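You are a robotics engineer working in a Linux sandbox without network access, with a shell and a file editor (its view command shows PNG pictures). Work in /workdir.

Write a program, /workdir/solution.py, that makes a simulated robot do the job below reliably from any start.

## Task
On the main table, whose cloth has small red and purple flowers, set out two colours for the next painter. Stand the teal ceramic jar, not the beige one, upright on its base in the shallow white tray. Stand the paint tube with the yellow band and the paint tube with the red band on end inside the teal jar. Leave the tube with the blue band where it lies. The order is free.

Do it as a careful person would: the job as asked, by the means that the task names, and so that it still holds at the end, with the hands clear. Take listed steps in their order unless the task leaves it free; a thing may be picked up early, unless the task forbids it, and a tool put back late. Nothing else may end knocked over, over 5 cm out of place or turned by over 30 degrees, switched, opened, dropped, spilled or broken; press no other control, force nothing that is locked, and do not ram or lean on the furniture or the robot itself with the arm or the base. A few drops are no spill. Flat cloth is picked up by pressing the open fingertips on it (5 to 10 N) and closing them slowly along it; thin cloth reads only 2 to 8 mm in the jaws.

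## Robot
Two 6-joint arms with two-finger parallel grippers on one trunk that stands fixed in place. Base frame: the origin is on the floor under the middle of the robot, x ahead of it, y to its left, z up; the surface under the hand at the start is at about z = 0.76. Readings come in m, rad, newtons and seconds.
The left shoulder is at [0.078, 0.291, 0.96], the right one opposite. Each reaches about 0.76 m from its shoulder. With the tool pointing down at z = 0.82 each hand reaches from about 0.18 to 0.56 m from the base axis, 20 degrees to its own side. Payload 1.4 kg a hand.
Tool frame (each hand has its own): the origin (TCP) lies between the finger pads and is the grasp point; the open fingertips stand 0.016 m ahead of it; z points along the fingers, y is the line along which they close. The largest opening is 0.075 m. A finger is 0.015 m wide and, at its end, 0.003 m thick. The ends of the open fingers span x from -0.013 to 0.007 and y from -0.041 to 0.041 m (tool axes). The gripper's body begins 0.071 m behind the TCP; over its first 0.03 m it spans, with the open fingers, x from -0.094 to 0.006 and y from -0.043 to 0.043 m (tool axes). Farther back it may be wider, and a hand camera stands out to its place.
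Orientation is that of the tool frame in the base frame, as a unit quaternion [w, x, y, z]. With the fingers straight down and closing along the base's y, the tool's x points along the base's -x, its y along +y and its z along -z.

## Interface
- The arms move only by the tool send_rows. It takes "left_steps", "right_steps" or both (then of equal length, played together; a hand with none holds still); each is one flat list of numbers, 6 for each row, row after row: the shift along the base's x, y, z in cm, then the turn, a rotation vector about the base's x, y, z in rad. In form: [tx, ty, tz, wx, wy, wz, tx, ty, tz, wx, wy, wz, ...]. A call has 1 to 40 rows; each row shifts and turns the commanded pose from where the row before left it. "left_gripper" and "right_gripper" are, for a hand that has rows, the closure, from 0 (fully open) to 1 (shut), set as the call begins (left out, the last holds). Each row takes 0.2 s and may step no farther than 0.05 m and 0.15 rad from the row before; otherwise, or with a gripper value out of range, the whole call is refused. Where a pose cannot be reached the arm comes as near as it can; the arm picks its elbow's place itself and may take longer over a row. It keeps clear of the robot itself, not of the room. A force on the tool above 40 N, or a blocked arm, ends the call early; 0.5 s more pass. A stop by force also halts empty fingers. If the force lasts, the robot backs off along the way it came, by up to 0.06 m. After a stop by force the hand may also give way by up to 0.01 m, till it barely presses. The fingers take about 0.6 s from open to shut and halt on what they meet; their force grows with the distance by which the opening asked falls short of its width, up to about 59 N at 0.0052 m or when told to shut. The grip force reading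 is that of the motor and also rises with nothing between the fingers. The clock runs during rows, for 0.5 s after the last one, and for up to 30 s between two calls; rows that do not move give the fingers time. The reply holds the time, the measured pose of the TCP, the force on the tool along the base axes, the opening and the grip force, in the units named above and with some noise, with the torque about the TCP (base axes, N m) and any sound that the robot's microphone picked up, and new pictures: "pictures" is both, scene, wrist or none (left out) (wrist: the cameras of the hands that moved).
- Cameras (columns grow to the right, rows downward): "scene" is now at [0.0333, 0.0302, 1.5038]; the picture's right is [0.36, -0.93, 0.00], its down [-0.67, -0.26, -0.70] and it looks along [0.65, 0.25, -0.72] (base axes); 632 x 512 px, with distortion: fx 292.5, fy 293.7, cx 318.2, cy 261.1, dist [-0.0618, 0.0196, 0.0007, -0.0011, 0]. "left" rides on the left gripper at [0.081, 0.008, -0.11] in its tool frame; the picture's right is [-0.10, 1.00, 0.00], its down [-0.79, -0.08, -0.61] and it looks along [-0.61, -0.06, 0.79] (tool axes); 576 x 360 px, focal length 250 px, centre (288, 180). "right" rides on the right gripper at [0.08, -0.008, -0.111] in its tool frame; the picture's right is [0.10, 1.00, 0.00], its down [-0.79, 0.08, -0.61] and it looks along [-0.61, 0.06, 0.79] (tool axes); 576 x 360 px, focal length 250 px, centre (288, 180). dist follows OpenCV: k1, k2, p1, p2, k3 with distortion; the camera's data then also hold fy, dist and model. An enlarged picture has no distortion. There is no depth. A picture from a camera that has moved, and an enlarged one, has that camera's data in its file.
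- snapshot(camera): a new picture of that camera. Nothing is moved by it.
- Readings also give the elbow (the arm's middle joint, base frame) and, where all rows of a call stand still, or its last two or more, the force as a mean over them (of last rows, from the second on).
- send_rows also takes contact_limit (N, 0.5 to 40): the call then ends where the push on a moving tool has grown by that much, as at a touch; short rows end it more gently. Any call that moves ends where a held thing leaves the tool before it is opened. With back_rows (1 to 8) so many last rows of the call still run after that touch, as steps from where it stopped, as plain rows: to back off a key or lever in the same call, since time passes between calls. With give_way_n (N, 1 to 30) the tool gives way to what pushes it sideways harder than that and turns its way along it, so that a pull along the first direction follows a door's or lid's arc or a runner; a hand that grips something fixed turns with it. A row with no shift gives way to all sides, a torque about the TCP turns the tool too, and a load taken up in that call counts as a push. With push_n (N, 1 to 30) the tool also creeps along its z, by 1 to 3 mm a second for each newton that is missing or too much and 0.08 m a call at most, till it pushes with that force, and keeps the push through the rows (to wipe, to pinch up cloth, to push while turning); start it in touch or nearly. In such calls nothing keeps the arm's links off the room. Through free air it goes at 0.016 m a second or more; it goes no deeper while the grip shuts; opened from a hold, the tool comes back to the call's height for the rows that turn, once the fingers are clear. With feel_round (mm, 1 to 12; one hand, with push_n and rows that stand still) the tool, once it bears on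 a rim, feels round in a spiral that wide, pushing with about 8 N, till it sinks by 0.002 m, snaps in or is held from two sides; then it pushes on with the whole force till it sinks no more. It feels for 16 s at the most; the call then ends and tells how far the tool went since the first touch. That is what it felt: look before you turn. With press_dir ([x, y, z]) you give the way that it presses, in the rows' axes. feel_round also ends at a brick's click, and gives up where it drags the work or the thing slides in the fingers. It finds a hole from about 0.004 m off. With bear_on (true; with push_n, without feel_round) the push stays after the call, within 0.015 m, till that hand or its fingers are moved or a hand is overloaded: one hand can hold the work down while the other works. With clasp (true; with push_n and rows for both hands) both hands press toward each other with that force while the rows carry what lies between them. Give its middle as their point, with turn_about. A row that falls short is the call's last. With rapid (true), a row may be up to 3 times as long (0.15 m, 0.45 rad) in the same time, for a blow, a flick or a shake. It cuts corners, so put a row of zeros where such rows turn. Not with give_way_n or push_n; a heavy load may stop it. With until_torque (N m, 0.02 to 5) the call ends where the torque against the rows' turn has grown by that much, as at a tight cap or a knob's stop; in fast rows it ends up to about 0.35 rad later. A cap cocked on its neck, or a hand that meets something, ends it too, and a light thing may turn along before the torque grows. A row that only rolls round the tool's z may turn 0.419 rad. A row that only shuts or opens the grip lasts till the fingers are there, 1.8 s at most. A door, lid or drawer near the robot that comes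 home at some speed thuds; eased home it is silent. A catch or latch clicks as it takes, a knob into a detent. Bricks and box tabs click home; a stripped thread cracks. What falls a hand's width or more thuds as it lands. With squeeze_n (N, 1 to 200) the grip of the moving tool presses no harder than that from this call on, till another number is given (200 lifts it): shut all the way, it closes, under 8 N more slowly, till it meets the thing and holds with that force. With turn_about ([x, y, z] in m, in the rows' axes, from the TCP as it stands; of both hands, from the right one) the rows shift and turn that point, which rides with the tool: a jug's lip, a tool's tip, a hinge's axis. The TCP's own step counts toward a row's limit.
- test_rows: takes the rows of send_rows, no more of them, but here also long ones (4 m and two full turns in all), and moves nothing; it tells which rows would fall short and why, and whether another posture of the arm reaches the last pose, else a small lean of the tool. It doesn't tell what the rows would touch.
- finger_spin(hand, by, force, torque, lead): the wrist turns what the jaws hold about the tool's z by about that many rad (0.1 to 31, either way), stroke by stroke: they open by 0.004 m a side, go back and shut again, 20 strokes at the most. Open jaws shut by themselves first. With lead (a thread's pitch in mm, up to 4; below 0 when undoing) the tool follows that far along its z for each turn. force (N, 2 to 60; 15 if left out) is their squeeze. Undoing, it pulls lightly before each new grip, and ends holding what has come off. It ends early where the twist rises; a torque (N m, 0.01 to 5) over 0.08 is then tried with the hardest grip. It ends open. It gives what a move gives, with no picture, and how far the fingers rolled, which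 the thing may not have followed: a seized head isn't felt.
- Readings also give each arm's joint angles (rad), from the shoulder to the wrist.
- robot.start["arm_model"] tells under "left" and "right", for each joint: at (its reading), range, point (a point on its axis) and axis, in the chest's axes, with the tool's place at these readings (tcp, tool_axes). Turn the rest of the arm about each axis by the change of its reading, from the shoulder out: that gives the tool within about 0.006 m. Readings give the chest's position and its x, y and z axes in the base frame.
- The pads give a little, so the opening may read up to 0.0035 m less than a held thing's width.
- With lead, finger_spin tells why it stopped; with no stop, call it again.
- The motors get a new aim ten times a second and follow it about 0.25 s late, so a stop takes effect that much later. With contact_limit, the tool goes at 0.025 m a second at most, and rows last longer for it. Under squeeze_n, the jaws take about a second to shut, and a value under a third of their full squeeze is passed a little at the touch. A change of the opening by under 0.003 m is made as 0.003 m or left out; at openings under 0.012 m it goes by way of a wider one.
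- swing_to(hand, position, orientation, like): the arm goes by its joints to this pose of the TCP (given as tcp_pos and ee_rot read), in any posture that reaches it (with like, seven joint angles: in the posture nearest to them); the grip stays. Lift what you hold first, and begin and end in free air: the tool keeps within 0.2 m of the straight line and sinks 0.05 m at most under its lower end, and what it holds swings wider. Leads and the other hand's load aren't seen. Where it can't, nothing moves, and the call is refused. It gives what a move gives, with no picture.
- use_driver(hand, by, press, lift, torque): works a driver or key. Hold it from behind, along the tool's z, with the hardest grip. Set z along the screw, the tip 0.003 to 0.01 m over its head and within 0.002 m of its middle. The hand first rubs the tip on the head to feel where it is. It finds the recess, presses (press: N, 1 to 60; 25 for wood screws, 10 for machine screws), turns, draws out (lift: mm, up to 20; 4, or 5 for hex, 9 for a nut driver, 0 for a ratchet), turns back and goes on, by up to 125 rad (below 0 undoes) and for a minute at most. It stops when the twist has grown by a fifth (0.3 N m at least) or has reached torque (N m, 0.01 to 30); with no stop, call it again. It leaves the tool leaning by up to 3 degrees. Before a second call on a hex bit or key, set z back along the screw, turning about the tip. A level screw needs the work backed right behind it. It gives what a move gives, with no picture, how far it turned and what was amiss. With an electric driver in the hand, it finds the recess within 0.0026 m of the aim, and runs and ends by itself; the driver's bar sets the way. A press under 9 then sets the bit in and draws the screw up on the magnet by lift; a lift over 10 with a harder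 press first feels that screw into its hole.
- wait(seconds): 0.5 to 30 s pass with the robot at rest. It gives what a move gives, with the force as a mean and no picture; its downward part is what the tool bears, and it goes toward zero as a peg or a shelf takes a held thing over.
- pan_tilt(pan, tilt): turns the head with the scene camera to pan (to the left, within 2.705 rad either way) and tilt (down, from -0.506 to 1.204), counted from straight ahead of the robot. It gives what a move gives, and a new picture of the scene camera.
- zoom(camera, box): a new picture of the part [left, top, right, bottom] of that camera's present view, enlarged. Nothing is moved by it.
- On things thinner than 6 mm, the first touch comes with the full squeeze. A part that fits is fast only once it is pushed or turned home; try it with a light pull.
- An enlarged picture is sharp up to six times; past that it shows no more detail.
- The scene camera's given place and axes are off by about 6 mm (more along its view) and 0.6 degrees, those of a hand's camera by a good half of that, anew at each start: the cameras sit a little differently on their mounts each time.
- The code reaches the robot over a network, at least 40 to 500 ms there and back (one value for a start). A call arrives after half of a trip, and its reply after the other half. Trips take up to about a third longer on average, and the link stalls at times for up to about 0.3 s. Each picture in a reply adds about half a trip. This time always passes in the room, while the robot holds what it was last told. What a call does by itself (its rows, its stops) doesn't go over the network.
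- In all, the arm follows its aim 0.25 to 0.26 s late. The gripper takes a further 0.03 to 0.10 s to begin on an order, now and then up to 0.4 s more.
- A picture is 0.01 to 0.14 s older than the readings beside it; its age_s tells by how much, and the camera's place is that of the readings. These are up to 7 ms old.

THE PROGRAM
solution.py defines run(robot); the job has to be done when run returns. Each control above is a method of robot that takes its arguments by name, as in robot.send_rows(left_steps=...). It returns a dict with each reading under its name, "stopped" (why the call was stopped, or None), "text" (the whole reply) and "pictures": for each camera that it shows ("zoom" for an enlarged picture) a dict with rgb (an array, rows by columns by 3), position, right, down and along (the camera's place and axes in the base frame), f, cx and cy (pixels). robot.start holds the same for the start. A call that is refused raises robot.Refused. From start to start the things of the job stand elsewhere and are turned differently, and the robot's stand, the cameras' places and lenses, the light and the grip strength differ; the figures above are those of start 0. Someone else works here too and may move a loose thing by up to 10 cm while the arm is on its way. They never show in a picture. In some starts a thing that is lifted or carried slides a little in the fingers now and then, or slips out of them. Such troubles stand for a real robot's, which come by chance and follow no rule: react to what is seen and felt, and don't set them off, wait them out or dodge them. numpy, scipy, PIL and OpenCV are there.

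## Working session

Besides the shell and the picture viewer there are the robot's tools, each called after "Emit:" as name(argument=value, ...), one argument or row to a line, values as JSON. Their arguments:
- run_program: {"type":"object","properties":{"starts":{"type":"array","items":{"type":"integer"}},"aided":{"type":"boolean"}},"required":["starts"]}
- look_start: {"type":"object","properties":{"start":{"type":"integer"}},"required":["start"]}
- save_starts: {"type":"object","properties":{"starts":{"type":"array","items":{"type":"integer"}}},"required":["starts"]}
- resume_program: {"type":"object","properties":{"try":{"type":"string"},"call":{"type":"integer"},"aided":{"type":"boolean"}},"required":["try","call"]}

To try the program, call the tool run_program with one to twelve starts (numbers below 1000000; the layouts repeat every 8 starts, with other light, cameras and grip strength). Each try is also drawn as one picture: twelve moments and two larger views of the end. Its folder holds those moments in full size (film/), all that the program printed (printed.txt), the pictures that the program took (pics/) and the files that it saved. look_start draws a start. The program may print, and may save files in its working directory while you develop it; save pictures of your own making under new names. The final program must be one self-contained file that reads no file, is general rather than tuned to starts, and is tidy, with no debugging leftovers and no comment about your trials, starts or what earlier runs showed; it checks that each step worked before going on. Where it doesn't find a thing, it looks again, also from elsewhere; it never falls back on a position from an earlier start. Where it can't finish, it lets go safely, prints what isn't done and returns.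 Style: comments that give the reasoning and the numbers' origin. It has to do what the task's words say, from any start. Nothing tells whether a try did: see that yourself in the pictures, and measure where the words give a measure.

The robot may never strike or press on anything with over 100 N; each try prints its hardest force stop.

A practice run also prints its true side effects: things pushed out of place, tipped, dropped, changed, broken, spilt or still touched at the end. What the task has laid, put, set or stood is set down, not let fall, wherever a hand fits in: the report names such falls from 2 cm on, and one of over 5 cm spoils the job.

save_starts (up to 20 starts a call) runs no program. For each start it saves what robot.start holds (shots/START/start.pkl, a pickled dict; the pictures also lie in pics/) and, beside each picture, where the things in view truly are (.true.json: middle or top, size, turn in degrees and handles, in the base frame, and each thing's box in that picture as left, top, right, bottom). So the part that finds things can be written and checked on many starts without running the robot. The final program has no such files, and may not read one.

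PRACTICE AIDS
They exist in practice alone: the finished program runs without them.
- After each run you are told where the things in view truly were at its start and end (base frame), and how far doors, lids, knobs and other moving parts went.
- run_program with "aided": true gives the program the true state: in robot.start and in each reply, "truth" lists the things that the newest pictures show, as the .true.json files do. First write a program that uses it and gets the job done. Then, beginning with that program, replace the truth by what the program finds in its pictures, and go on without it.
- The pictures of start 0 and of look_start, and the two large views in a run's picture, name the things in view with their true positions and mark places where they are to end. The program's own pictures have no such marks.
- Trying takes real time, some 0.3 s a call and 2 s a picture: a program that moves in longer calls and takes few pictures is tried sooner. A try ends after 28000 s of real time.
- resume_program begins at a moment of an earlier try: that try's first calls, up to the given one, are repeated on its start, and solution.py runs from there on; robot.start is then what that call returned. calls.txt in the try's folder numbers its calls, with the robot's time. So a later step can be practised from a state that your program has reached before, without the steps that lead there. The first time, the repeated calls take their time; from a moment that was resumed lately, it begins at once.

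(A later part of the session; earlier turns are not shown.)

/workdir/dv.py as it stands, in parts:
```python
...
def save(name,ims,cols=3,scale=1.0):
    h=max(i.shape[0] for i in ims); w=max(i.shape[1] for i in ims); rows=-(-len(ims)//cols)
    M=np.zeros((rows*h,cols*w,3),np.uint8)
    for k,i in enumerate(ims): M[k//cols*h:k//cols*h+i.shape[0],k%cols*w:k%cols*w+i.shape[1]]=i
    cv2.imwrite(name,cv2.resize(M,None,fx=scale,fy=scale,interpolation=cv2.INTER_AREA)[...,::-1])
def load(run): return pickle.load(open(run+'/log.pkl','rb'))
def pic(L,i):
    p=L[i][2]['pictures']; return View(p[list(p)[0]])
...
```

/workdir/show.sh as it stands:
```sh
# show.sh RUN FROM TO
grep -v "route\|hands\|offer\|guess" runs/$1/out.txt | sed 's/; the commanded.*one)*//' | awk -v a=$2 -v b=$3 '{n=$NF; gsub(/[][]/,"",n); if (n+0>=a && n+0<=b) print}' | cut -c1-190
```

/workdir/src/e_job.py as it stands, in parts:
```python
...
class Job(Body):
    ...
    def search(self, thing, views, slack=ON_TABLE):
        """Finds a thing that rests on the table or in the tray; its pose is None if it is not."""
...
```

Emit:
run_program(
  starts=[59,60,61,62,63,64,65,66,67,68,69,70],
)

```text
start 59: the program ran to its end; ended at 496 s after 285 calls; force stops 0; side effects: none; picture: runs/090_start59/film.png
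truly, at the start (base frame, m): brush jar middle [0.78, 0.16, 0.825], turned 90.0 degrees; white paint tray top [0.58, 0.16, 0.763], turned 90.0 degrees; lemon yellow paint tube middle [0.518, -0.05, 0.771], turned -174.0 degrees; cadmium red paint tube middle [0.518, -0.1, 0.771], turned 178.0 degrees; ultramarine paint tube middle [0.518, -0.149, 0.771], turned 170.0 degrees; paint tray middle [0.58, 0.16, 0.772], turned 90.0 degrees; drawing pencil middle [0.52, -0.34, 0.764], turned 110.0 degrees; silk flower sprig middle [0.72, -0.05, 0.78], turned 100.0 degrees
truly, at the end (base frame, m): brush jar middle [0.585, 0.16, 0.829], turned 93.0 degrees; white paint tray top [0.58, 0.16, 0.763], turned 90.0 degrees; lemon yellow paint tube middle [0.608, 0.169, 0.82], turned 44.0 degrees; brush jar top [0.585, 0.16, 0.768], turned 93.0 degrees; cadmium red paint tube middle [0.593, 0.151, 0.82], turned 73.0 degrees; drawing pencil middle [0.52, -0.34, 0.764], turned 110.0 degrees; paper sign middle [0.54, -0.64, 0.76], its own corners [[0.658, -0.501, 0.76], [0.449, -0.483, 0.76], [0.423, -0.779, 0.76], [0.632, -0.797, 0.76]], 100% lying open
Setback: the jar is not where it was   [25]
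Done: the teal jar stands in the tray, with both tubes in it.   [285]

start 60: the program ran to its end; ended at 490 s after 305 calls; force stops 0; side effects: none; picture: runs/090_start60/film.png
truly, at the start (base frame, m): brush jar middle [0.78, 0.16, 0.825], turned 90.0 degrees; white paint tray top [0.58, 0.16, 0.763], turned 90.0 degrees; lemon yellow paint tube middle [0.518, -0.05, 0.771], turned -174.0 degrees; brush jar top [0.78, 0.16, 0.764], turned 90.0 degrees; cadmium red paint tube middle [0.518, -0.1, 0.771], turned 178.0 degrees; ultramarine paint tube middle [0.518, -0.149, 0.771], turned 170.0 degrees; paint tray middle [0.58, 0.16, 0.772], turned 90.0 degrees; drawing pencil middle [0.52, -0.34, 0.764], turned 110.0 degrees
truly, at the end (base frame, m): brush jar middle [0.584, 0.16, 0.829], turned 73.0 degrees; white paint tray top [0.58, 0.16, 0.763], turned 90.0 degrees; lemon yellow paint tube middle [0.604, 0.17, 0.819], turned 53.0 degrees; brush jar top [0.584, 0.16, 0.768], turned 73.0 degrees; cadmium red paint tube middle [0.59, 0.153, 0.82], turned 81.0 degrees; drawing pencil middle [0.52, -0.34, 0.764], turned 110.0 degrees; paper sign middle [0.54, -0.64, 0.76], its own corners [[0.658, -0.501, 0.76], [0.449, -0.483, 0.76], [0.423, -0.779, 0.76], [0.632, -0.797, 0.76]], 100% lying open
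Setback: the jar is not where it was   [50]
Done: the teal jar stands in the tray, with both tubes in it.   [305]

start 61: the program ran to its end; ended at 566 s after 329 calls; force stops 0; side effects: none; picture: runs/090_start61/film.png
truly, at the start (base frame, m): brush jar middle [0.78, 0.21, 0.825], turned 90.0 degrees; white paint tray top [0.58, 0.21, 0.763], turned 90.0 degrees; lemon yellow paint tube middle [0.518, 0.0, 0.771], turned -174.0 degrees; brush jar top [0.78, 0.21, 0.764], turned 90.0 degrees; cadmium red paint tube middle [0.518, -0.05, 0.771], turned 178.0 degrees; ultramarine paint tube middle [0.518, -0.1, 0.771], turned 170.0 degrees; paint tray middle [0.58, 0.21, 0.772], turned 90.0 degrees; drawing pencil middle [0.52, -0.29, 0.764], turned 110.0 degrees
truly, at the end (base frame, m): brush jar middle [0.581, 0.208, 0.829], turned 74.0 degrees; white paint tray top [0.58, 0.21, 0.763], turned 90.0 degrees; lemon yellow paint tube middle [0.588, 0.226, 0.817], turned 78.0 degrees; brush jar top [0.581, 0.208, 0.768], turned 74.0 degrees; cadmium red paint tube middle [0.59, 0.206, 0.819], turned 78.0 degrees; paper sign middle [0.54, -0.59, 0.76], its own corners [[0.658, -0.451, 0.76], [0.448, -0.433, 0.76], [0.422, -0.729, 0.76], [0.632, -0.747, 0.76]], 100% lying open; drawing pencil middle [0.52, -0.29, 0.764], turned 110.0 degrees
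Setback: the jar is not where it was   [25]
Setback: the jar is not where it was   [63]
Done: the teal jar stands in the tray, with both tubes in it.   [329]

start 62: the program ran to its end; ended at 440 s after 271 calls; force stops 0; side effects: none; picture: runs/090_start62/film.png
truly, at the start (base frame, m): brush jar middle [0.78, 0.16, 0.825], turned 90.0 degrees; white paint tray top [0.58, 0.16, 0.763], turned 90.0 degrees; lemon yellow paint tube middle [0.518, -0.05, 0.771], turned -174.0 degrees; brush jar top [0.78, 0.16, 0.764], turned 90.0 degrees; cadmium red paint tube middle [0.518, -0.1, 0.771], turned 178.0 degrees; paint tray middle [0.58, 0.16, 0.772], turned 90.0 degrees; ultramarine paint tube middle [0.518, -0.15, 0.771], turned 170.0 degrees; drawing pencil middle [0.52, -0.34, 0.764], turned 110.0 degrees
truly, at the end (base frame, m): brush jar middle [0.583, 0.161, 0.829], turned 77.0 degrees; lemon yellow paint tube middle [0.586, 0.171, 0.812], turned 68.0 degrees; cadmium red paint tube middle [0.581, 0.156, 0.817], turned 68.0 degrees; drawing pencil middle [0.52, -0.34, 0.764], turned 110.0 degrees; paper sign middle [0.54, -0.64, 0.76], its own corners [[0.658, -0.501, 0.76], [0.448, -0.483, 0.76], [0.422, -0.779, 0.76], [0.632, -0.797, 0.76]], 100% lying open
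Done: the teal jar stands in the tray, with both tubes in it.   [271]

start 63: the program ran to its end; ended at 873 s after 536 calls; force stops 0; side effects: none; picture: runs/090_start63/film.png
truly, at the start (base frame, m): brush jar middle [0.78, 0.16, 0.825], turned 90.0 degrees; white paint tray top [0.58, 0.16, 0.763], turned 90.0 degrees; lemon yellow paint tube middle [0.518, -0.05, 0.771], turned -174.0 degrees; cadmium red paint tube middle [0.518, -0.1, 0.771], turned 178.0 degrees; ultramarine paint tube middle [0.518, -0.15, 0.771], turned 170.0 degrees; paint tray middle [0.58, 0.16, 0.772], turned 90.0 degrees; drawing pencil middle [0.52, -0.34, 0.764], turned 110.0 degrees
truly, at the end (base frame, m): brush jar middle [0.586, 0.16, 0.829], turned 80.0 degrees; white paint tray top [0.58, 0.16, 0.763], turned 90.0 degrees; lemon yellow paint tube middle [0.592, 0.178, 0.817], turned 77.0 degrees; brush jar top [0.586, 0.16, 0.768], turned 80.0 degrees; cadmium red paint tube middle [0.598, 0.156, 0.819], turned 64.0 degrees; drawing pencil middle [0.52, -0.34, 0.764], turned 110.0 degrees; paper sign middle [0.54, -0.64, 0.76], its own corners [[0.658, -0.501, 0.76], [0.448, -0.483, 0.76], [0.422, -0.779, 0.76], [0.632, -0.797, 0.76]], 100% lying open
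Setback: the fingers got no hold on the yellow tube   [155]
Setback: the fingers got no hold on the yellow tube   [235]
Setback: the fingers got no hold on the yellow tube   [319]
Done: the teal jar stands in the tray, with both tubes in it.   [536]

start 64: the program ran to its end; ended at 422 s after 272 calls; force stops 0; side effects: none; picture: runs/090_start64/film.png
truly, at the start (base frame, m): brush jar middle [0.78, 0.16, 0.825], turned 90.0 degrees; white paint tray top [0.58, 0.16, 0.763], turned 90.0 degrees; lemon yellow paint tube middle [0.518, -0.05, 0.771], turned -174.0 degrees; brush jar top [0.78, 0.16, 0.764], turned 90.0 degrees; cadmium red paint tube middle [0.518, -0.1, 0.771], turned 178.0 degrees; ultramarine paint tube middle [0.518, -0.149, 0.771], turned 170.0 degrees; paint tray middle [0.58, 0.16, 0.772], turned 90.0 degrees; drawing pencil middle [0.52, -0.34, 0.764], turned 110.0 degrees; silk flower sprig middle [0.72, -0.05, 0.78], turned 100.0 degrees
truly, at the end (base frame, m): brush jar middle [0.586, 0.161, 0.829], turned 90.0 degrees; white paint tray top [0.58, 0.16, 0.763], turned 90.0 degrees; lemon yellow paint tube middle [0.594, 0.179, 0.817], turned 87.0 degrees; brush jar top [0.586, 0.161, 0.768], turned 90.0 degrees; cadmium red paint tube middle [0.593, 0.158, 0.819], turned 71.0 degrees; drawing pencil middle [0.52, -0.34, 0.764], turned 110.0 degrees; paper sign middle [0.54, -0.64, 0.76], its own corners [[0.658, -0.501, 0.76], [0.449, -0.483, 0.76], [0.423, -0.779, 0.76], [0.632, -0.797, 0.76]], 100% lying open
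Done: the teal jar stands in the tray, with both tubes in it.   [272]

start 65: the program ran to its end; ended at 500 s after 309 calls; force stops 0; side effects: none; picture: runs/090_start65/film.png
truly, at the start (base frame, m): brush jar middle [0.78, 0.21, 0.825], turned 90.0 degrees; white paint tray top [0.58, 0.21, 0.763], turned 90.0 degrees; lemon yellow paint tube middle [0.518, 0.0, 0.771], turned -174.0 degrees; brush jar top [0.78, 0.21, 0.764], turned 90.0 degrees; cadmium red paint tube middle [0.518, -0.05, 0.771], turned 178.0 degrees; paint tray middle [0.58, 0.21, 0.772], turned 90.0 degrees; ultramarine paint tube middle [0.518, -0.099, 0.771], turned 170.0 degrees; drawing pencil middle [0.52, -0.29, 0.764], turned 110.0 degrees
truly, at the end (base frame, m): brush jar middle [0.585, 0.21, 0.829], turned 79.0 degrees; lemon yellow paint tube middle [0.586, 0.205, 0.816], turned -165.0 degrees; cadmium red paint tube middle [0.589, 0.227, 0.821], turned -103.0 degrees; drawing pencil middle [0.52, -0.29, 0.764], turned 110.0 degrees; paper sign middle [0.54, -0.59, 0.76], its own corners [[0.658, -0.451, 0.76], [0.449, -0.433, 0.76], [0.423, -0.729, 0.76], [0.632, -0.747, 0.76]], 100% lying open
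Done: the teal jar stands in the tray, with both tubes in it.   [309]

start 66: the program ran to its end; ended at 656 s after 344 calls; force stops 0; side effects: none; picture: runs/090_start66/film.png
truly, at the start (base frame, m): brush jar middle [0.78, 0.16, 0.825], turned 90.0 degrees; white paint tray top [0.58, 0.16, 0.763], turned 90.0 degrees; lemon yellow paint tube middle [0.518, -0.05, 0.771], turned -174.0 degrees; brush jar top [0.78, 0.16, 0.764], turned 90.0 degrees; cadmium red paint tube middle [0.518, -0.1, 0.771], turned 178.0 degrees; ultramarine paint tube middle [0.518, -0.149, 0.771], turned 170.0 degrees; paint tray middle [0.58, 0.16, 0.772], turned 90.0 degrees; drawing pencil middle [0.52, -0.34, 0.764], turned 110.0 degrees
truly, at the end (base frame, m): brush jar middle [0.583, 0.159, 0.829], turned 64.0 degrees; white paint tray top [0.58, 0.16, 0.763], turned 90.0 degrees; lemon yellow paint tube middle [0.596, 0.174, 0.818], turned 79.0 degrees; brush jar top [0.583, 0.159, 0.768], turned 64.0 degrees; cadmium red paint tube middle [0.589, 0.154, 0.819], turned 74.0 degrees; drawing pencil middle [0.52, -0.34, 0.764], turned 110.0 degrees; paper sign middle [0.54, -0.64, 0.76], its own corners [[0.658, -0.501, 0.76], [0.449, -0.483, 0.76], [0.423, -0.779, 0.76], [0.632, -0.797, 0.76]], 100% lying open
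Setback: the fingers got no hold on the red tube   [239]
Done: the teal jar stands in the tray, with both tubes in it.   [344]

start 67: the program ran to its end; ended at 540 s after 291 calls; force stops 0; side effects: none; picture: runs/090_start67/film.png
truly, at the start (base frame, m): brush jar middle [0.78, 0.16, 0.825], turned 90.0 degrees; white paint tray top [0.58, 0.16, 0.763], turned 90.0 degrees; lemon yellow paint tube middle [0.518, -0.05, 0.771], turned -174.0 degrees; cadmium red paint tube middle [0.518, -0.1, 0.771], turned 178.0 degrees; ultramarine paint tube middle [0.518, -0.15, 0.771], turned 170.0 degrees; drawing pencil middle [0.52, -0.34, 0.764], turned 110.0 degrees; paint tray middle [0.58, 0.16, 0.772], turned 90.0 degrees; silk flower sprig middle [0.72, -0.05, 0.78], turned 100.0 degrees
truly, at the end (base frame, m): brush jar middle [0.587, 0.162, 0.829], turned 94.0 degrees; white paint tray top [0.58, 0.16, 0.763], turned 90.0 degrees; lemon yellow paint tube middle [0.6, 0.176, 0.817], turned 67.0 degrees; brush jar top [0.587, 0.162, 0.768], turned 94.0 degrees; cadmium red paint tube middle [0.595, 0.156, 0.819], turned 75.0 degrees; drawing pencil middle [0.52, -0.34, 0.764], turned 110.0 degrees; paper sign middle [0.54, -0.64, 0.76], its own corners [[0.658, -0.501, 0.76], [0.448, -0.483, 0.76], [0.422, -0.779, 0.76], [0.632, -0.797, 0.76]], 100% lying open
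Setback: the jar is not where it was   [25]
Done: the teal jar stands in the tray, with both tubes in it.   [291]

start 68: the program ran to its end; ended at 464 s after 259 calls; force stops 0; side effects: none; picture: runs/090_start68/film.png
truly, at the start (base frame, m): brush jar middle [0.78, 0.16, 0.825], turned 90.0 degrees; white paint tray top [0.58, 0.16, 0.763], turned 90.0 degrees; lemon yellow paint tube middle [0.518, -0.05, 0.771], turned -174.0 degrees; cadmium red paint tube middle [0.518, -0.1, 0.771], turned 178.0 degrees; ultramarine paint tube middle [0.518, -0.149, 0.771], turned 170.0 degrees; drawing pencil middle [0.52, -0.34, 0.764], turned 110.0 degrees
truly, at the end (base frame, m): brush jar middle [0.581, 0.159, 0.829], turned 71.0 degrees; white paint tray top [0.58, 0.16, 0.763], turned 90.0 degrees; lemon yellow paint tube middle [0.605, 0.17, 0.82], turned 35.0 degrees; brush jar top [0.581, 0.159, 0.768], turned 71.0 degrees; cadmium red paint tube middle [0.588, 0.151, 0.82], turned 74.0 degrees; drawing pencil middle [0.52, -0.34, 0.764], turned 110.0 degrees; paper sign middle [0.54, -0.64, 0.76], its own corners [[0.658, -0.501, 0.76], [0.449, -0.483, 0.76], [0.423, -0.779, 0.76], [0.632, -0.797, 0.76]], 100% lying open
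Done: the teal jar stands in the tray, with both tubes in it.   [259]

start 69: the program ran to its end; ended at 725 s after 423 calls; force stops 0; side effects: none; picture: runs/090_start69/film.png
truly, at the start (base frame, m): brush jar middle [0.78, 0.21, 0.825], turned 90.0 degrees; white paint tray top [0.58, 0.21, 0.763], turned 90.0 degrees; lemon yellow paint tube middle [0.518, 0.0, 0.771], turned -174.0 degrees; brush jar top [0.78, 0.21, 0.764], turned 90.0 degrees; cadmium red paint tube middle [0.518, -0.05, 0.771], turned 178.0 degrees; ultramarine paint tube middle [0.518, -0.1, 0.771], turned 170.0 degrees; drawing pencil middle [0.52, -0.29, 0.764], turned 110.0 degrees; paint tray middle [0.58, 0.21, 0.772], turned 90.0 degrees
truly, at the end (base frame, m): brush jar middle [0.582, 0.206, 0.829], turned 98.0 degrees; lemon yellow paint tube middle [0.582, 0.204, 0.816], turned -162.0 degrees; cadmium red paint tube middle [0.573, 0.226, 0.823], turned -131.0 degrees; paper sign middle [0.54, -0.59, 0.76], its own corners [[0.658, -0.451, 0.76], [0.448, -0.433, 0.76], [0.422, -0.729, 0.76], [0.632, -0.747, 0.76]], 100% lying open; drawing pencil middle [0.52, -0.29, 0.764], turned 110.0 degrees
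Setback: a move ended early (stopped in row 5 (left hand): the held thing left the tool; the commanded pose is now the measured one)   [56]
Setback: the yellow tube is not as it should be in the fingers   [154]
Setback: a move ended early (stopped in row 8 (right hand): the held thing left the tool; the commanded pose is now the measured one)   [303]
Setback: a tube is seen neither on the table nor in the jar   [414]
Done: the teal jar stands in the tray, with both tubes in it.   [423]

start 70: the program ran to its end; ended at 611 s after 309 calls; force stops 0; side effects: none; picture: runs/090_start70/film.png
truly, at the start (base frame, m): brush jar middle [0.78, 0.16, 0.825], turned 90.0 degrees; white paint tray top [0.58, 0.16, 0.763], turned 90.0 degrees; lemon yellow paint tube middle [0.518, -0.05, 0.771], turned -174.0 degrees; brush jar top [0.78, 0.16, 0.764], turned 90.0 degrees; cadmium red paint tube middle [0.518, -0.1, 0.771], turned 178.0 degrees; ultramarine paint tube middle [0.518, -0.149, 0.771], turned 170.0 degrees; paint tray middle [0.58, 0.16, 0.772], turned 90.0 degrees; drawing pencil middle [0.52, -0.34, 0.764], turned 110.0 degrees; silk flower sprig middle [0.72, -0.05, 0.78], turned 100.0 degrees
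truly, at the end (base frame, m): brush jar middle [0.582, 0.161, 0.829], turned 90.0 degrees; white paint tray top [0.58, 0.16, 0.763], turned 90.0 degrees; lemon yellow paint tube middle [0.59, 0.176, 0.816], turned 81.0 degrees; brush jar top [0.582, 0.161, 0.768], turned 90.0 degrees; cadmium red paint tube middle [0.591, 0.157, 0.819], turned 74.0 degrees; drawing pencil middle [0.52, -0.34, 0.764], turned 110.0 degrees; paper sign middle [0.54, -0.64, 0.76], its own corners [[0.658, -0.501, 0.76], [0.449, -0.483, 0.76], [0.423, -0.779, 0.76], [0.632, -0.797, 0.76]], 100% lying open
Done: the teal jar stands in the tray, with both tubes in it.   [309]
```

```bash
cd /workdir; bash show.sh 090_start63 105 340 | grep -vE "survey|tube seen|in air|off " | cut -c1-120 | head -90; echo; bash show.sh 090_start66 200 242 | cut -c1-120
```

```text
  foot [0.7 1.8 4.3]   [115]
  foot [-0.1 -0.2  0.8]   [119]
  cap 0.45 [-1.4 -7.5 -6.4] True   [122]
  cap 0.54 [-2.1 -5.  -5.1] True   [126]
  cap 0.46 [-2.3 -3.2 -4.9] True   [130]
  cap 0.45 [-2.7 -3.2 -5.5] True   [136]
  pinch 0.0242 0.2   [140]
  pinch 0.0226 1.6   [143]
  pinch 0.0222 3.9   [146]
  pinch 0.0222 3.9   [149]
  pinch 0.0246 0.4   [152]
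  pinch 0.0226 1.0   [155]
Setback: the fingers got no hold on the yellow tube   [155]
  recover left None 0.0226 1.1 [0.3649 0.0139 0.8015]   [156]
  recover right None 0.046 0.0 [ 0.384  -0.0074  0.7977]   [157]
  style right [12.  0.] (False, 0.044)   [165]
  pinch 0.0289 0.1   [186]
  pinch 0.0273 2.1   [189]
  pinch 0.0269 2.7   [192]
  pinch 0.0269 4.1   [195]
  foot [-0.3 -0.3  0.3]   [205]
  cap 0.67 [ 0.2 -6.9 -4.5] True   [208]
  cap 0.63 [-0.4 -4.3 -3. ] True   [212]
  cap 0.69 [-0.3 -3.3 -2.6] True   [216]
  pinch 0.0238 0.2   [220]
  pinch 0.025 0.4   [223]
  pinch 0.023 0.5   [226]
  pinch 0.0242 0.4   [229]
  pinch 0.0226 2.6   [232]
  pinch 0.0222 3.9   [235]
Setback: the fingers got no hold on the yellow tube   [235]
  recover left None 0.0222 3.5 [0.3677 0.0123 0.8004]   [236]
  recover right None 0.046 0.1 [ 0.3867 -0.0104  0.8008]   [237]
  style right [12.  0.] (False, 0.044)   [245]
  pinch 0.0289 0.1   [265]
  pinch 0.0273 2.6   [268]
  pinch 0.0273 3.8   [271]
  pinch 0.0269 4.1   [274]
  foot [0.1 0.2 0.4]   [284]
  cap 0.67 [ 0.2 -6.8 -4.4] True   [287]
  cap 0.65 [-0.5 -5.  -3.4] True   [291]
  cap 0.65 [-0.9 -2.7 -2.4] True   [294]
  cap 0.68 [-0.9 -3.  -2.5] True   [300]
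  pinch 0.0246 0.6   [304]
  pinch 0.0226 1.4   [307]
  pinch 0.025 0.1   [310]
  pinch 0.023 0.9   [313]
  pinch 0.0222 2.5   [316]
  pinch 0.0222 3.4   [319]
Setback: the fingers got no hold on the yellow tube   [319]
  recover left None 0.0222 3.3 [0.3668 0.0125 0.8052]   [320]
  recover right None 0.046 0.0 [ 0.3853 -0.0095  0.8004]   [321]
  style right [12.  0.] (False, 0.044)   [329]

  in air 0.82 2 [0.3 0.1 0.6] [-0.6 -0.2  0.3] True 0.0275 5.3 0.8   [205]
  foot [-1.5  0.1  0.6]   [205]
  cap 0.46 [-0.2 -5.1 -4. ] True   [208]
  cap 0.59 [-0.8 -2.6 -2.8] True   [212]
  off [-24.8  19.2  16.8]   [212]
  cap 0.6 [-1.2 -1.3 -2.4] True   [217]
  off [ 2.2 -0.7 -1. ]   [217]
  cap 0.58 [-1.2 -1.5 -2.6] True   [220]
  off [ 1.1 -1.1 -0. ]   [220]
  pinch 0.0243 0.1   [224]
  pinch 0.0227 1.6   [227]
  pinch 0.025 0.2   [230]
  pinch 0.023 0.7   [233]
  pinch 0.0227 2.7   [236]
  pinch 0.0224 4.0   [239]
Setback: the fingers got no hold on the red tube   [239]
  recover left None 0.0224 3.3 [0.3652 0.014  0.8041]   [240]
  recover right None 0.0464 0.1 [ 0.3832 -0.0068  0.7961]   [241]
```

View /workdir/runs/090_start62/film.png

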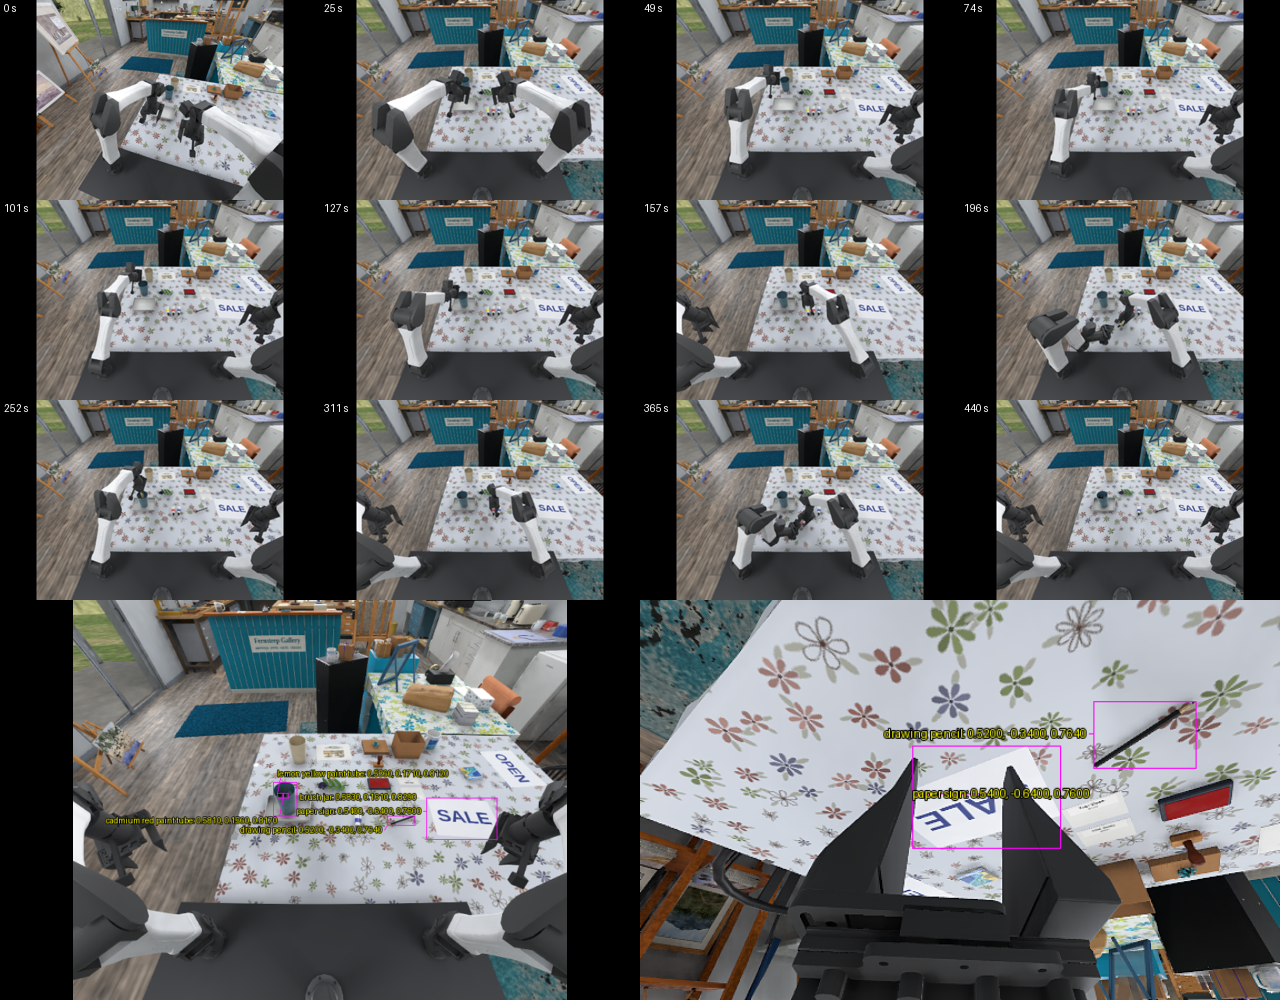

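```bash
cd /workdir && cat > t66.py <<'EOF'
import glob,re,collections
import numpy as np
seqs=[]
for f in sorted(glob.glob('runs/08[48]*/out.txt')+glob.glob('runs/090*/out.txt')):
    cur=[]
    for l in open(f):
        if l.startswith('  pinch'):
            w,F=map(float,l.split()[1:3]); cur.append((w,F))
        elif cur: seqs.append((f[5:16],cur)); cur=[]
for name,sel in (('band',lambda s:s[-1][0]>0.0255),('shoulder',lambda s:s[-1][0]<=0.0255)):
    S_=[(n,s) for n,s in seqs if sel(s)]
    print(name,len(S_),sorted(collections.Counter(len(s) for n,s in S_).items()))
    print(' final',np.percentile([s[-1][1] for n,s in S_],[0,10,50,90,100]))
    for n,s in S_:
        if len(s)>=5: print('  ',n,' '.join(f'{w*1000:.1f}:{F}' for w,F in s))
EOF
python3 t66.py
cat > t67.py <<'EOF'
from dv import *
L=load('runs/090_start63')
for i in list(range(137,156))+list(range(217,236)):
    n,kw,r=L[i]
    if n=='send_rows' and 'left_gripper' in kw: print(i, round((1-kw['left_gripper'])*75,2), r['left_width'], r['left_finger_force'])
EOF
python3 t67.py
```

```text
band 77 [(1, 6), (2, 30), (3, 22), (4, 16), (5, 2), (6, 1)]
 final [0.  4.2 4.9 6.  7.1]
   088_start49 28.7:0.1 27.3:3.9 26.9:3.9 26.9:3.7 26.9:4.7
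   088_start53 29.0:0.1 27.6:3.3 27.4:3.9 27.0:3.7 26.9:4.4
   090_start65 29.0:0.0 27.2:2.2 26.7:3.0 26.2:2.4 26.0:3.7 26.0:4.8
shoulder 64 [(2, 9), (3, 22), (4, 22), (5, 7), (6, 4)]
 final [1.   4.13 4.5  5.07 6.6 ]
   084_start39 24.0:0.3 22.8:3.0 22.5:3.4 22.2:3.9 22.2:4.6
   084_start41 24.3:0.3 22.7:1.1 22.4:2.6 22.1:3.9 22.1:4.9
   088_start45 24.4:0.3 22.9:1.4 22.6:3.2 22.4:3.8 22.4:4.1
   088_start58 24.4:0.4 22.9:1.5 22.6:3.4 22.4:4.0 22.4:4.7
   090_start61 24.5:0.3 22.8:1.4 22.6:3.2 22.3:3.7 22.1:4.2
   090_start63 24.2:0.2 22.6:1.6 22.2:3.9 22.2:3.9 24.6:0.4 22.6:1.0
   090_start63 23.8:0.2 25.0:0.4 23.0:0.5 24.2:0.4 22.6:2.6 22.2:3.9
   090_start63 24.6:0.6 22.6:1.4 25.0:0.1 23.0:0.9 22.2:2.5 22.2:3.4
   090_start64 24.1:0.1 22.6:2.2 22.2:4.0 22.0:3.9 22.0:4.6
   090_start66 24.3:0.1 22.7:1.6 25.0:0.2 23.0:0.7 22.7:2.7 22.4:4.0
   090_start68 24.5:0.1 22.7:1.1 22.6:2.8 22.4:3.8 22.2:5.0
138 30.0 0.0304 0.1
139 27.0 0.0273 0.1
140 25.3 0.0242 0.2
141 28.2 0.0285 0.3
142 25.2 0.0254 0.1
143 23.4 0.0226 1.6
144 27.6 0.0277 0.3
145 24.6 0.0246 0.2
146 22.6 0.0222 3.9
147 27.2 0.0277 0.3
148 24.2 0.0246 0.3
149 22.6 0.0222 3.9
150 27.2 0.0273 0.2
151 24.2 0.0246 0.1
152 22.6 0.0246 0.4
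153 28.6 0.0285 0.3
154 25.6 0.0254 0.1
155 23.4 0.0226 1.0
218 30.0 0.0296 0.2
219 27.0 0.0265 0.4
220 24.5 0.0238 0.2
221 27.8 0.0277 0.5
222 24.8 0.025 0.1
223 23.0 0.025 0.4
224 29.0 0.0289 0.2
225 26.0 0.0257 0.4
226 23.7 0.023 0.5
227 27.0 0.0269 0.1
228 24.0 0.0242 0.4
229 22.2 0.0242 0.4
230 28.2 0.0281 0.4
231 25.2 0.025 0.1
232 23.0 0.0226 2.6
233 27.6 0.0277 0.1
234 24.6 0.0246 0.1
235 22.6 0.0222 3.9
```

```bash
cd /workdir && cat > t68.py <<'EOF'
from dv import *
import sys
ims=[]
for run in sys.argv[1:]:
    L=load('runs/'+run); i=[i for i in range(len(L)) if L[i][0]=='zoom' and L[i][1]['camera']=='left'][-1]
    im=pic(L,i).rgb; im=(255*(im/255.)**0.6).astype(np.uint8)[:,100:476].copy(); cv2.putText(im,run,(5,20),0,0.6,(255,255,0),2); ims.append(im)
save('m.png',ims,4,1)
EOF
python3 t68.py 090_start62 090_start59 090_start61 090_start65 090_start69 090_start70 090_start68 090_start63; bash show.sh 090_start69 300 430 | grep -E "Setback|peek|foot|survey|recover" | cut -c1-150
```

```text
Setback: a move ended early (stopped in row 8 (right hand): the held thing left the tool   [303]
  recover left None 0.0749 0.1 [0.2522 0.4711 0.9988]   [304]
  recover right red tube 0.0268 4.1 [ 0.4613 -0.0312  0.8335]   [304]
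  foot [-2.4  2.1  2.1]   [314]
  foot [3.8 1.9 3. ]   [320]
  foot [ 9.  15.8 19.3]   [374]
  survey tea [576. 205. 828.] -45 0.64; whi [573. 207. 772.] 90 0.76; blu [510. -98. 769.] 171 0.95;   [382]
  peek 0.42 [array([-25., -11.])]   [386]
Setback: a tube is seen neither on the table nor in the jar   [414]
  recover left None 0.0749 0.0 [0.2526 0.4719 0.9981]   [415]
  recover right None 0.0458 0.0 [ 0.2326 -0.4802  0.9985]   [415]
  survey tea [576. 204. 828.] -22 0.68; whi [573. 207. 772.] 90 0.75; blu [510. -98. 769.] 171 0.95;   [419]
  peek 0.38 [array([-25., -11.]), array([-20.,   4.])]   [423]
```

View /workdir/m.png

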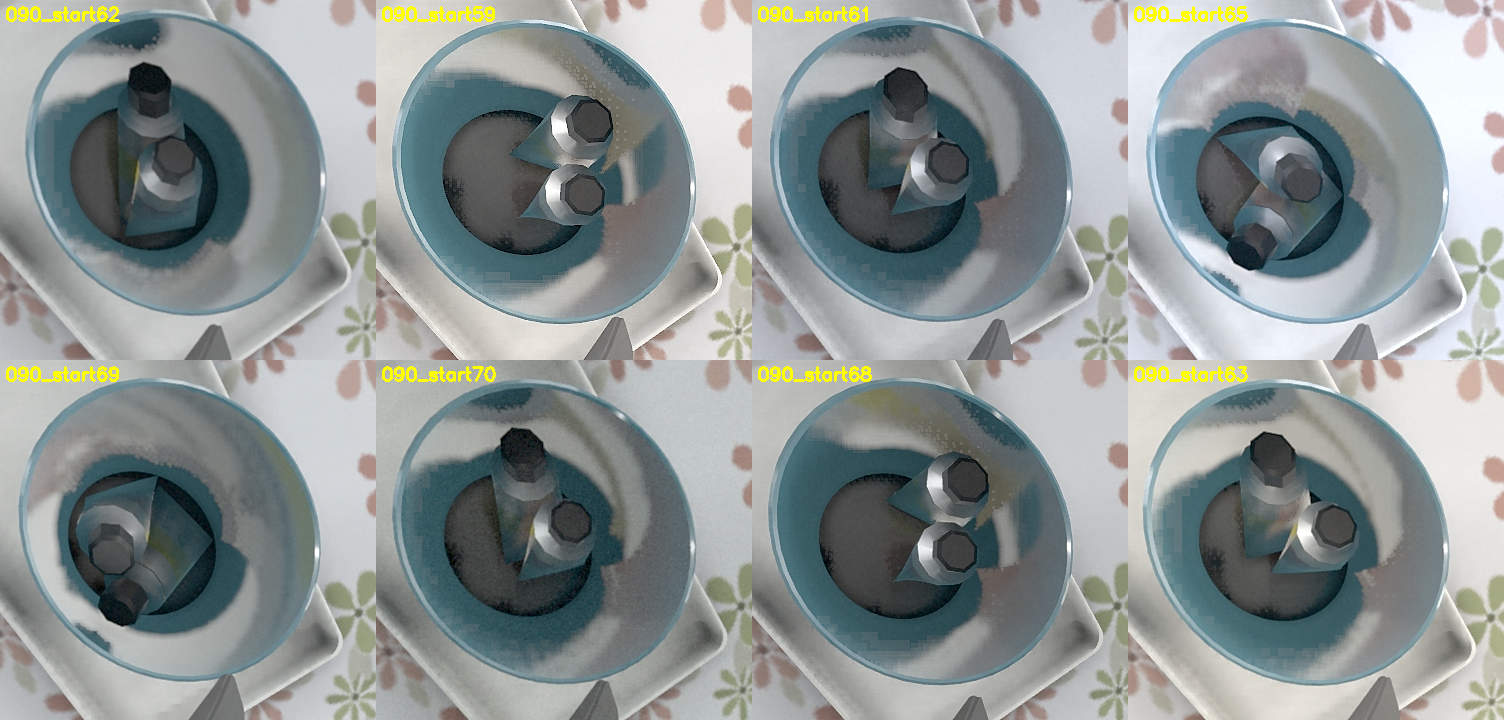

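```bash
cd /workdir && python3 - <<'EOF'
import glob,re,numpy as np
Q=[];T=[];U=[]
for f in sorted(glob.glob('runs/0[789]*/out.txt')):
    L=[l for l in open(f) if l.startswith('  survey')]
    for l in L[1:]:
        m=re.search(r'tea \[(.*?)\] \S+ (\S+);',l)
        Q.append((float(m.group(2)) if m else -1,f[5:16],l.split()[-1],m and m.group(1)))
        m=re.search(r'whi \[(.*?)\] \S+ (\S+);',l); T.append(float(m.group(2)) if m else -1)
        U+= [float(x) for x in re.findall(r'(?:yel|red) \[.*?\] \S+ (\S+);',l)]
Q.sort(); print(len(Q)); [print(q) for q in Q[:45]]
print(np.percentile(T,[0,1,5,50]),np.percentile(U,[0,1,5,50]))
EOF
grep -h "guess" runs/090*/out.txt | sed 's/\[/ /g;s/\]/ /g' | awk '{d=sqrt($3*$3+$4*$4+$5*$5); print $2, int(d/3)*3}' | sort -k1,1 -k2,2n | uniq -c; grep -c anchored runs/090*/out.txt | grep -v ":0"; grep -h "cap .*False" runs/090*/out.txt
```

```text
491
(-1, '085_start47', '[106]', None)
(-1, '085_start47', '[125]', None)
(-1, '085_start47', '[144]', None)
(-1, '085_start47', '[163]', None)
(-1, '085_start47', '[182]', None)
(0.45, '084_start47', '[62]', '725. 200. 826.')
(0.49, '084_start47', '[72]', '724. 200. 826.')
(0.5, '084_start47', '[90]', '725. 200. 826.')
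(0.51, '084_start47', '[80]', '725. 200. 826.')
(0.52, '084_start47', '[100]', '724. 200. 826.')
(0.56, '084_start45', '[15]', '786. 226. 826.')
(0.56, '084_start45', '[21]', '786. 226. 826.')
(0.58, '090_start62', '[163]', '590. 154. 828.')
(0.6, '084_start40', '[156]', '570. 154. 828.')
(0.6, '084_start45', '[90]', '591. 225. 828.')
(0.6, '090_start62', '[267]', '587. 154. 828.')
(0.61, '077_start18', '[112]', '582. 159. 828.')
(0.61, '077_start18', '[151]', '578. 158. 828.')
(0.61, '078_start28', '[157]', '580. 156. 828.')
(0.61, '090_start60', '[202]', '575. 166. 828.')
(0.61, '090_start67', '[89]', '590. 161. 828.')
(0.62, '070_start3/', '[61]', '583. 155. 828.')
(0.62, '077_start18', '[258]', '582. 159. 828.')
(0.62, '077_start19', '[50]', '585. 155. 828.')
(0.62, '077_start20', '[406]', '585. 158. 828.')
(0.62, '078_start26', '[174]', '588. 162. 828.')
(0.62, '079_start36', '[54]', '578. 150. 828.')
(0.62, '079_start37', '[144]', '586. 202. 828.')
(0.62, '084_start40', '[250]', '569. 154. 828.')
(0.62, '084_start45', '[128]', '590. 226. 828.')
(0.63, '070_start8/', '[333]', '597. 162. 828.')
(0.63, '070_start8/', '[54]', '597. 159. 828.')
(0.63, '078_start28', '[53]', '580. 156. 828.')
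(0.63, '079_start31', '[247]', '585. 164. 828.')
(0.63, '079_start34', '[177]', '585. 161. 828.')
(0.63, '084_start40', '[59]', '570. 154. 828.')
(0.63, '084_start42', '[79]', '591. 158. 828.')
(0.63, '084_start43', '[265]', '599. 161. 828.')
(0.63, '084_start44', '[149]', '577. 167. 828.')
(0.63, '088_start52', '[138]', '581. 155. 828.')
(0.63, '088_start54', '[299]', '589. 159. 828.')
(0.63, '090_start59', '[90]', '591. 159. 828.')
(0.63, '090_start60', '[111]', '578. 167. 828.')
(0.63, '090_start67', '[287]', '590. 161. 828.')
(0.63, '090_start68', '[161]', '580. 155. 828.')
[0.44  0.598 0.76  0.89 ] [0.76 0.79 0.95 0.97]
    308 left 0
     44 left 3
     12 left 6
      5 left 9
      4 left 12
      5 left 15
    161 right 0
     23 right 3
     11 right 6
      2 right 9
      3 right 12
      1 right 18
runs/090_start69/out.txt:4
```

```bash
cd /workdir && for f in $(grep -l "held thing left" runs/*/out.txt); do echo "== $f"; grep -A8 "Setback: a move ended early.*held thing left" $f | grep -E "Setback|recover (left|right)|survey" | sed 's/; the commanded.*one)//; s/a move ended early (stopped in//' | cut -c1-140; done | head -150; ls -d runs/* | wc -l
```

```text
== runs/008_start1/out.txt
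== runs/041_start3/out.txt
Setback:  row 30 (right hand): the held thing left the tool   [70]
  recover left None 0.0299 [0.253  0.4694 0.9989]   [71]
  recover right yellow tube 0.0 [ 0.3882 -0.0165  0.8886]   [71]
  survey tea [588. 156. 828.] -27 0.66; whi [577. 157. 772.] 90 0.78; yel [406.  59. 769.] 71 0.88; red [ 511. -101.  769.] 178 0.97; blu [ 
Setback:  row 6 (right hand): the held thing left the tool   [91]
  recover left None 0.0349 [0.2531 0.4693 0.9989]   [92]
  recover right yellow tube 0.0 [0.4026 0.0549 0.8309]   [92]
  survey tea [588. 156. 828.] -22 0.67; whi [577. 157. 772.] 90 0.78; yel [397.  42. 769.] 73 0.77; red [ 511. -101.  769.] 178 0.99; blu [ 
== runs/042_start2/out.txt
== runs/044_start2/out.txt
Setback:  row 5 (right hand): the held thing left the tool   [206]
  recover left None 0.075 [0.2526 0.4718 0.9985]   [207]
  recover right red tube 0.0 [ 0.5076 -0.1007  0.8116]   [207]
  survey tea [585. 159. 828.] 24 0.65; whi [578. 157. 772.] 90 0.74; red [ 509. -100.  769.] 178 0.99; blu [ 510. -149.  769.] 170 0.96;   [
Setback:  row 6 (left hand): the held thing left the tool   [263]
  recover left red tube 0.0 [0.3695 0.0148 0.8634]   [264]
  recover right None 0.0456 [ 0.2531 -0.4698  0.9999]   [264]
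  survey tea [585. 159. 828.] 28 0.65; whi [578. 157. 772.] 89 0.77; red [397. -22. 769.] 139 0.98; blu [ 510. -149.  769.] 170 0.96;   [271
== runs/046_start6/out.txt
Setback:  row 10 (left hand): the held thing left the tool   [276]
  recover left red tube 0.0 [0.5786 0.1637 0.9407]   [277]
  recover right None 0.0462 [ 0.2529 -0.4695  1.    ]   [277]
  survey tea [576. 170. 828.] 27 0.67; whi [568. 171. 772.] 91 0.83; blu [ 505. -135.  769.] 171 0.96;   [283]
== runs/047_start14/out.txt
Setback:  row 19 (right hand): the held thing left the tool   [66]
  recover left None 0.0295 [0.2525 0.4692 0.9974]   [67]
  recover right yellow tube 0.0 [ 0.3851 -0.01    0.8285]   [67]
  survey tea [590. 161. 828.] 16 0.68; whi [578. 162. 772.] 90 0.81; yel [399. -21. 769.] 138 0.94; red [512. -95. 769.] 178 0.99; blu [ 512
== runs/047_start8/out.txt
Setback:  row 32 (right hand): the held thing left the tool   [185]
  recover left None 0.033 [0.2523 0.4696 0.9964]   [186]
  recover right yellow tube 0.0 [ 0.3084 -0.4361  0.9908]   [186]
  survey tea [604. 160. 828.] -36 0.65; whi [587. 162. 772.] 90 0.85; yel [ 370. -497.  769.] 74 0.85; red [523. -97. 769.] 178 0.99; blu [ 
== runs/057_start13/out.txt
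Setback:  row 7 (left hand): the held thing left the tool   [137]
  recover left yellow tube 0.0214 [0.3637 0.0152 0.8517]   [138]
  recover right None 0.0459 [ 0.2549 -0.4712  1.0001]   [138]
  survey tea [583. 193. 828.] 14 0.63; whi [573. 194. 772.] 89 0.78; yel [396. -14. 769.] 141 0.88; red [505. -62. 769.] 177 0.97; blu [ 504
== runs/057_start14/out.txt
Setback:  row 3 (left hand): the held thing left the tool   [195]
  recover left yellow tube 0.0166 [0.5877 0.1574 0.8767]   [196]
  recover right None 0.0461 [ 0.2521 -0.4711  0.998 ]   [196]
  survey tea [588. 164. 828.] 3 0.65; whi [578. 162. 772.] 90 0.79; yel [579. 160. 963.] 150 0.41; red [512. -95. 769.] 178 0.99; blu [ 512.
Setback: the yellow tube is not as it should be in the fingers   [205]
  recover left yellow tube 0.0163 [0.252  0.4714 0.9997]   [206]
  recover right None 0.0461 [ 0.2521 -0.4711  0.998 ]   [206]
Setback:  row 8 (right hand): the held thing left the tool   [666]
  recover left None 0.0328 [0.3658 0.0138 0.8108]   [667]
  recover right red tube 0.0198 [ 0.3918 -0.0087  0.8202]   [667]
  survey tea [588. 164. 828.] 11 0.66; whi [578. 162. 772.] 90 0.78; red [399. -18. 769.] 124 0.54; blu [ 512. -144.  769.] 170 0.96;   [677
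== runs/057_start3/out.txt
Setback:  row 8 (right hand): the held thing left the tool   [100]
  recover left None 0.0328 [0.3661 0.0158 0.8085]   [101]
  recover right yellow tube 0.0272 [ 0.3809 -0.0065  0.7993]   [101]
  survey tea [596. 154. 828.] 32 0.70; whi [578. 157. 772.] 90 0.83; yel [380.  -9. 787.] 136 0.57; red [ 512. -101.  769.] 178 0.97; blu [ 
Setback:  row 5 (right hand): the held thing left the tool   [354]
  recover left None 0.0326 [0.364  0.0232 0.8025]   [355]
  recover right yellow tube 0.0198 [ 0.3807 -0.012   0.8158]   [355]
  survey tea [596. 154. 828.] 31 0.69; whi [578. 157. 772.] 90 0.81; yel [367. -26. 769.] 143 0.54; red [ 512. -101.  769.] 178 0.99; blu [ 
== runs/070_start8/out.txt
== runs/074_start13/out.txt
Setback:  row 7 (left hand): the held thing left the tool   [128]
  recover left teal jar 0.0 [0.7783 0.3063 0.9977]   [129]
  recover right None 0.075 [ 0.2502 -0.4697  0.9993]   [129]
  survey tea [802. 282. 826.] -2 0.82; whi [573. 193. 772.] 89 0.88; yel [504. -14. 769.] -175 0.96; red [504. -62. 769.] 177 0.97; blu [ 50
== runs/077_start18/out.txt
== runs/077_start20/out.txt
Setback:  row 8 (left hand): the held thing left the tool   [55]
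  recover left teal jar 0.0 35.7 [0.7696 0.1961 0.9968]   [56]
  recover right None 0.075 0.2 [ 0.2499 -0.4711  0.9988]   [57]
  survey tea [771. 168. 826.] -0 0.80; whi [574. 159. 772.] 90 0.96; yel [506. -49. 769.] -175 0.97; red [506. -98. 769.] 177 0.99; blu [ 50
Setback:  row 10 (right hand): the held thing left the tool   [124]
  recover left None 0.0299 0.0 [0.2518 0.4719 0.9989]   [125]
  recover right yellow tube 0.0261 0.1 [ 0.4957 -0.054   0.8293]   [126]
  survey tea [585. 158. 828.] -20 0.68; whi [573. 159. 772.] 90 0.81; yel [502. -27. 769.] -161 0.94; red [506. -98. 769.] 178 0.99; blu [ 5
Setback:  row 11 (left hand): the held thing left the tool   [341]
  recover left yellow tube 0.0224 6.3 [0.5687 0.1579 1.02  ]   [342]
  recover right None 0.0462 0.1 [ 0.2517 -0.4694  0.9996]   [342]
  survey tea [585. 158. 828.] 44 0.68; whi [573. 159. 772.] 90 0.80; red [506. -98. 769.] 178 0.99; blu [ 506. -147.  769.] 170 0.96;   [347
Setback:  row 14 (right hand): the held thing left the tool   [399]
  recover left None 0.0747 0.1 [0.2511 0.4704 1.0004]   [400]
  recover right red tube 0.027 3.9 [ 0.3978 -0.0173  0.8254]   [400]
  survey tea [585. 158. 828.] 24 0.62; whi [573. 159. 772.] 90 0.80; blu [ 505. -147.  769.] 170 0.96;   [406]
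== runs/078_start24/out.txt
== runs/084_start45/out.txt
Setback:  row 2 (right hand): the held thing left the tool   [271]
  recover left None 0.0325 0.1 [0.3544 0.076  0.8746]   [272]
  recover right yellow tube 0.0281 5.4 [ 0.378  -0.0613  0.8693]   [272]
Setback: a move ended early (out of reach)   [273]
  recover left None 0.0325 0.1 [0.3529 0.0765 0.8762]   [274]
  recover right yellow tube 0.0281 5.1 [ 0.378  -0.0612  0.8693]   [274]
Setback: a move ended early (out of reach)   [275]
== runs/084_start47/out.txt
Setback:  row 5 (left hand): the held thing left the tool   [33]
  recover left teal jar 0.0 38.0 [0.763  0.1929 1.0055]   [34]
  recover right None 0.075 0.0 [ 0.2527 -0.4711  0.9996]   [35]
  survey tea [753. 173. 826.] 4 0.77; whi [575. 154. 772.] 90 0.92; yel [508. -55. 769.] -175 0.97; red [ 508. -103.  769.] 178 0.96; blu [ 
Setback:  row 11 (left hand): the held thing left the tool   [55]
  recover left teal jar 0.0 30.6 [0.6594 0.201  0.9976]   [56]
  recover right None 0.075 0.0 [ 0.2526 -0.4711  0.9996]   [57]
  survey tea [725. 200. 826.] -66 0.45; whi [560. 155. 772.] 96 0.91; yel [508. -55. 769.] -175 0.97; red [ 508. -103.  769.] 178 0.96; blu 
Setback: the jar is not where it was   [64]
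== runs/088_start51/out.txt
== runs/088_start52/out.txt
Setback:  row 3 (left hand): the held thing left the tool   [75]
  recover left teal jar 0.0 40.4 [0.7182 0.1056 0.9921]   [76]
  recover right None 0.0749 0.0 [ 0.2506 -0.4709  0.9987]   [77]
  survey tea [722.  87. 826.] 19 0.75; whi [575. 152. 772.] 90 0.97; yel [508. -56. 769.] -175 0.97; red [ 508. -105.  769.] 178 0.97; blu [
== runs/088_start57/out.txt
Setback:  row 8 (right hand): the held thing left the tool   [228]
  recover left None 0.0749 0.0 [0.2514 0.4722 0.9995]   [229]
  recover right red tube 0.027 5.4 [ 0.479  -0.0284  0.8316]   [229]
== runs/090_start59/out.txt
== runs/090_start61/out.txt
== runs/090_start69/out.txt
Setback:  row 5 (left hand): the held thing left the tool   [56]
  recover left teal jar 0.0 36.6 [0.7408 0.251  0.9768]   [57]
  recover right None 0.0749 0.1 [ 0.2511 -0.4709  0.9991]   [58]
  survey tea [743. 227. 826.] -18 0.77; whi [573. 208. 772.] 90 0.96; yel [509.  -1. 769.] -174 0.96; red [509. -50. 769.] 178 0.97; blu [50
Setback:  row 8 (right hand): the held thing left the tool   [303]
  recover left None 0.0749 0.1 [0.2522 0.4711 0.9988]   [304]
  recover right red tube 0.0268 4.1 [ 0.4613 -0.0312  0.8335]   [304]
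164
```

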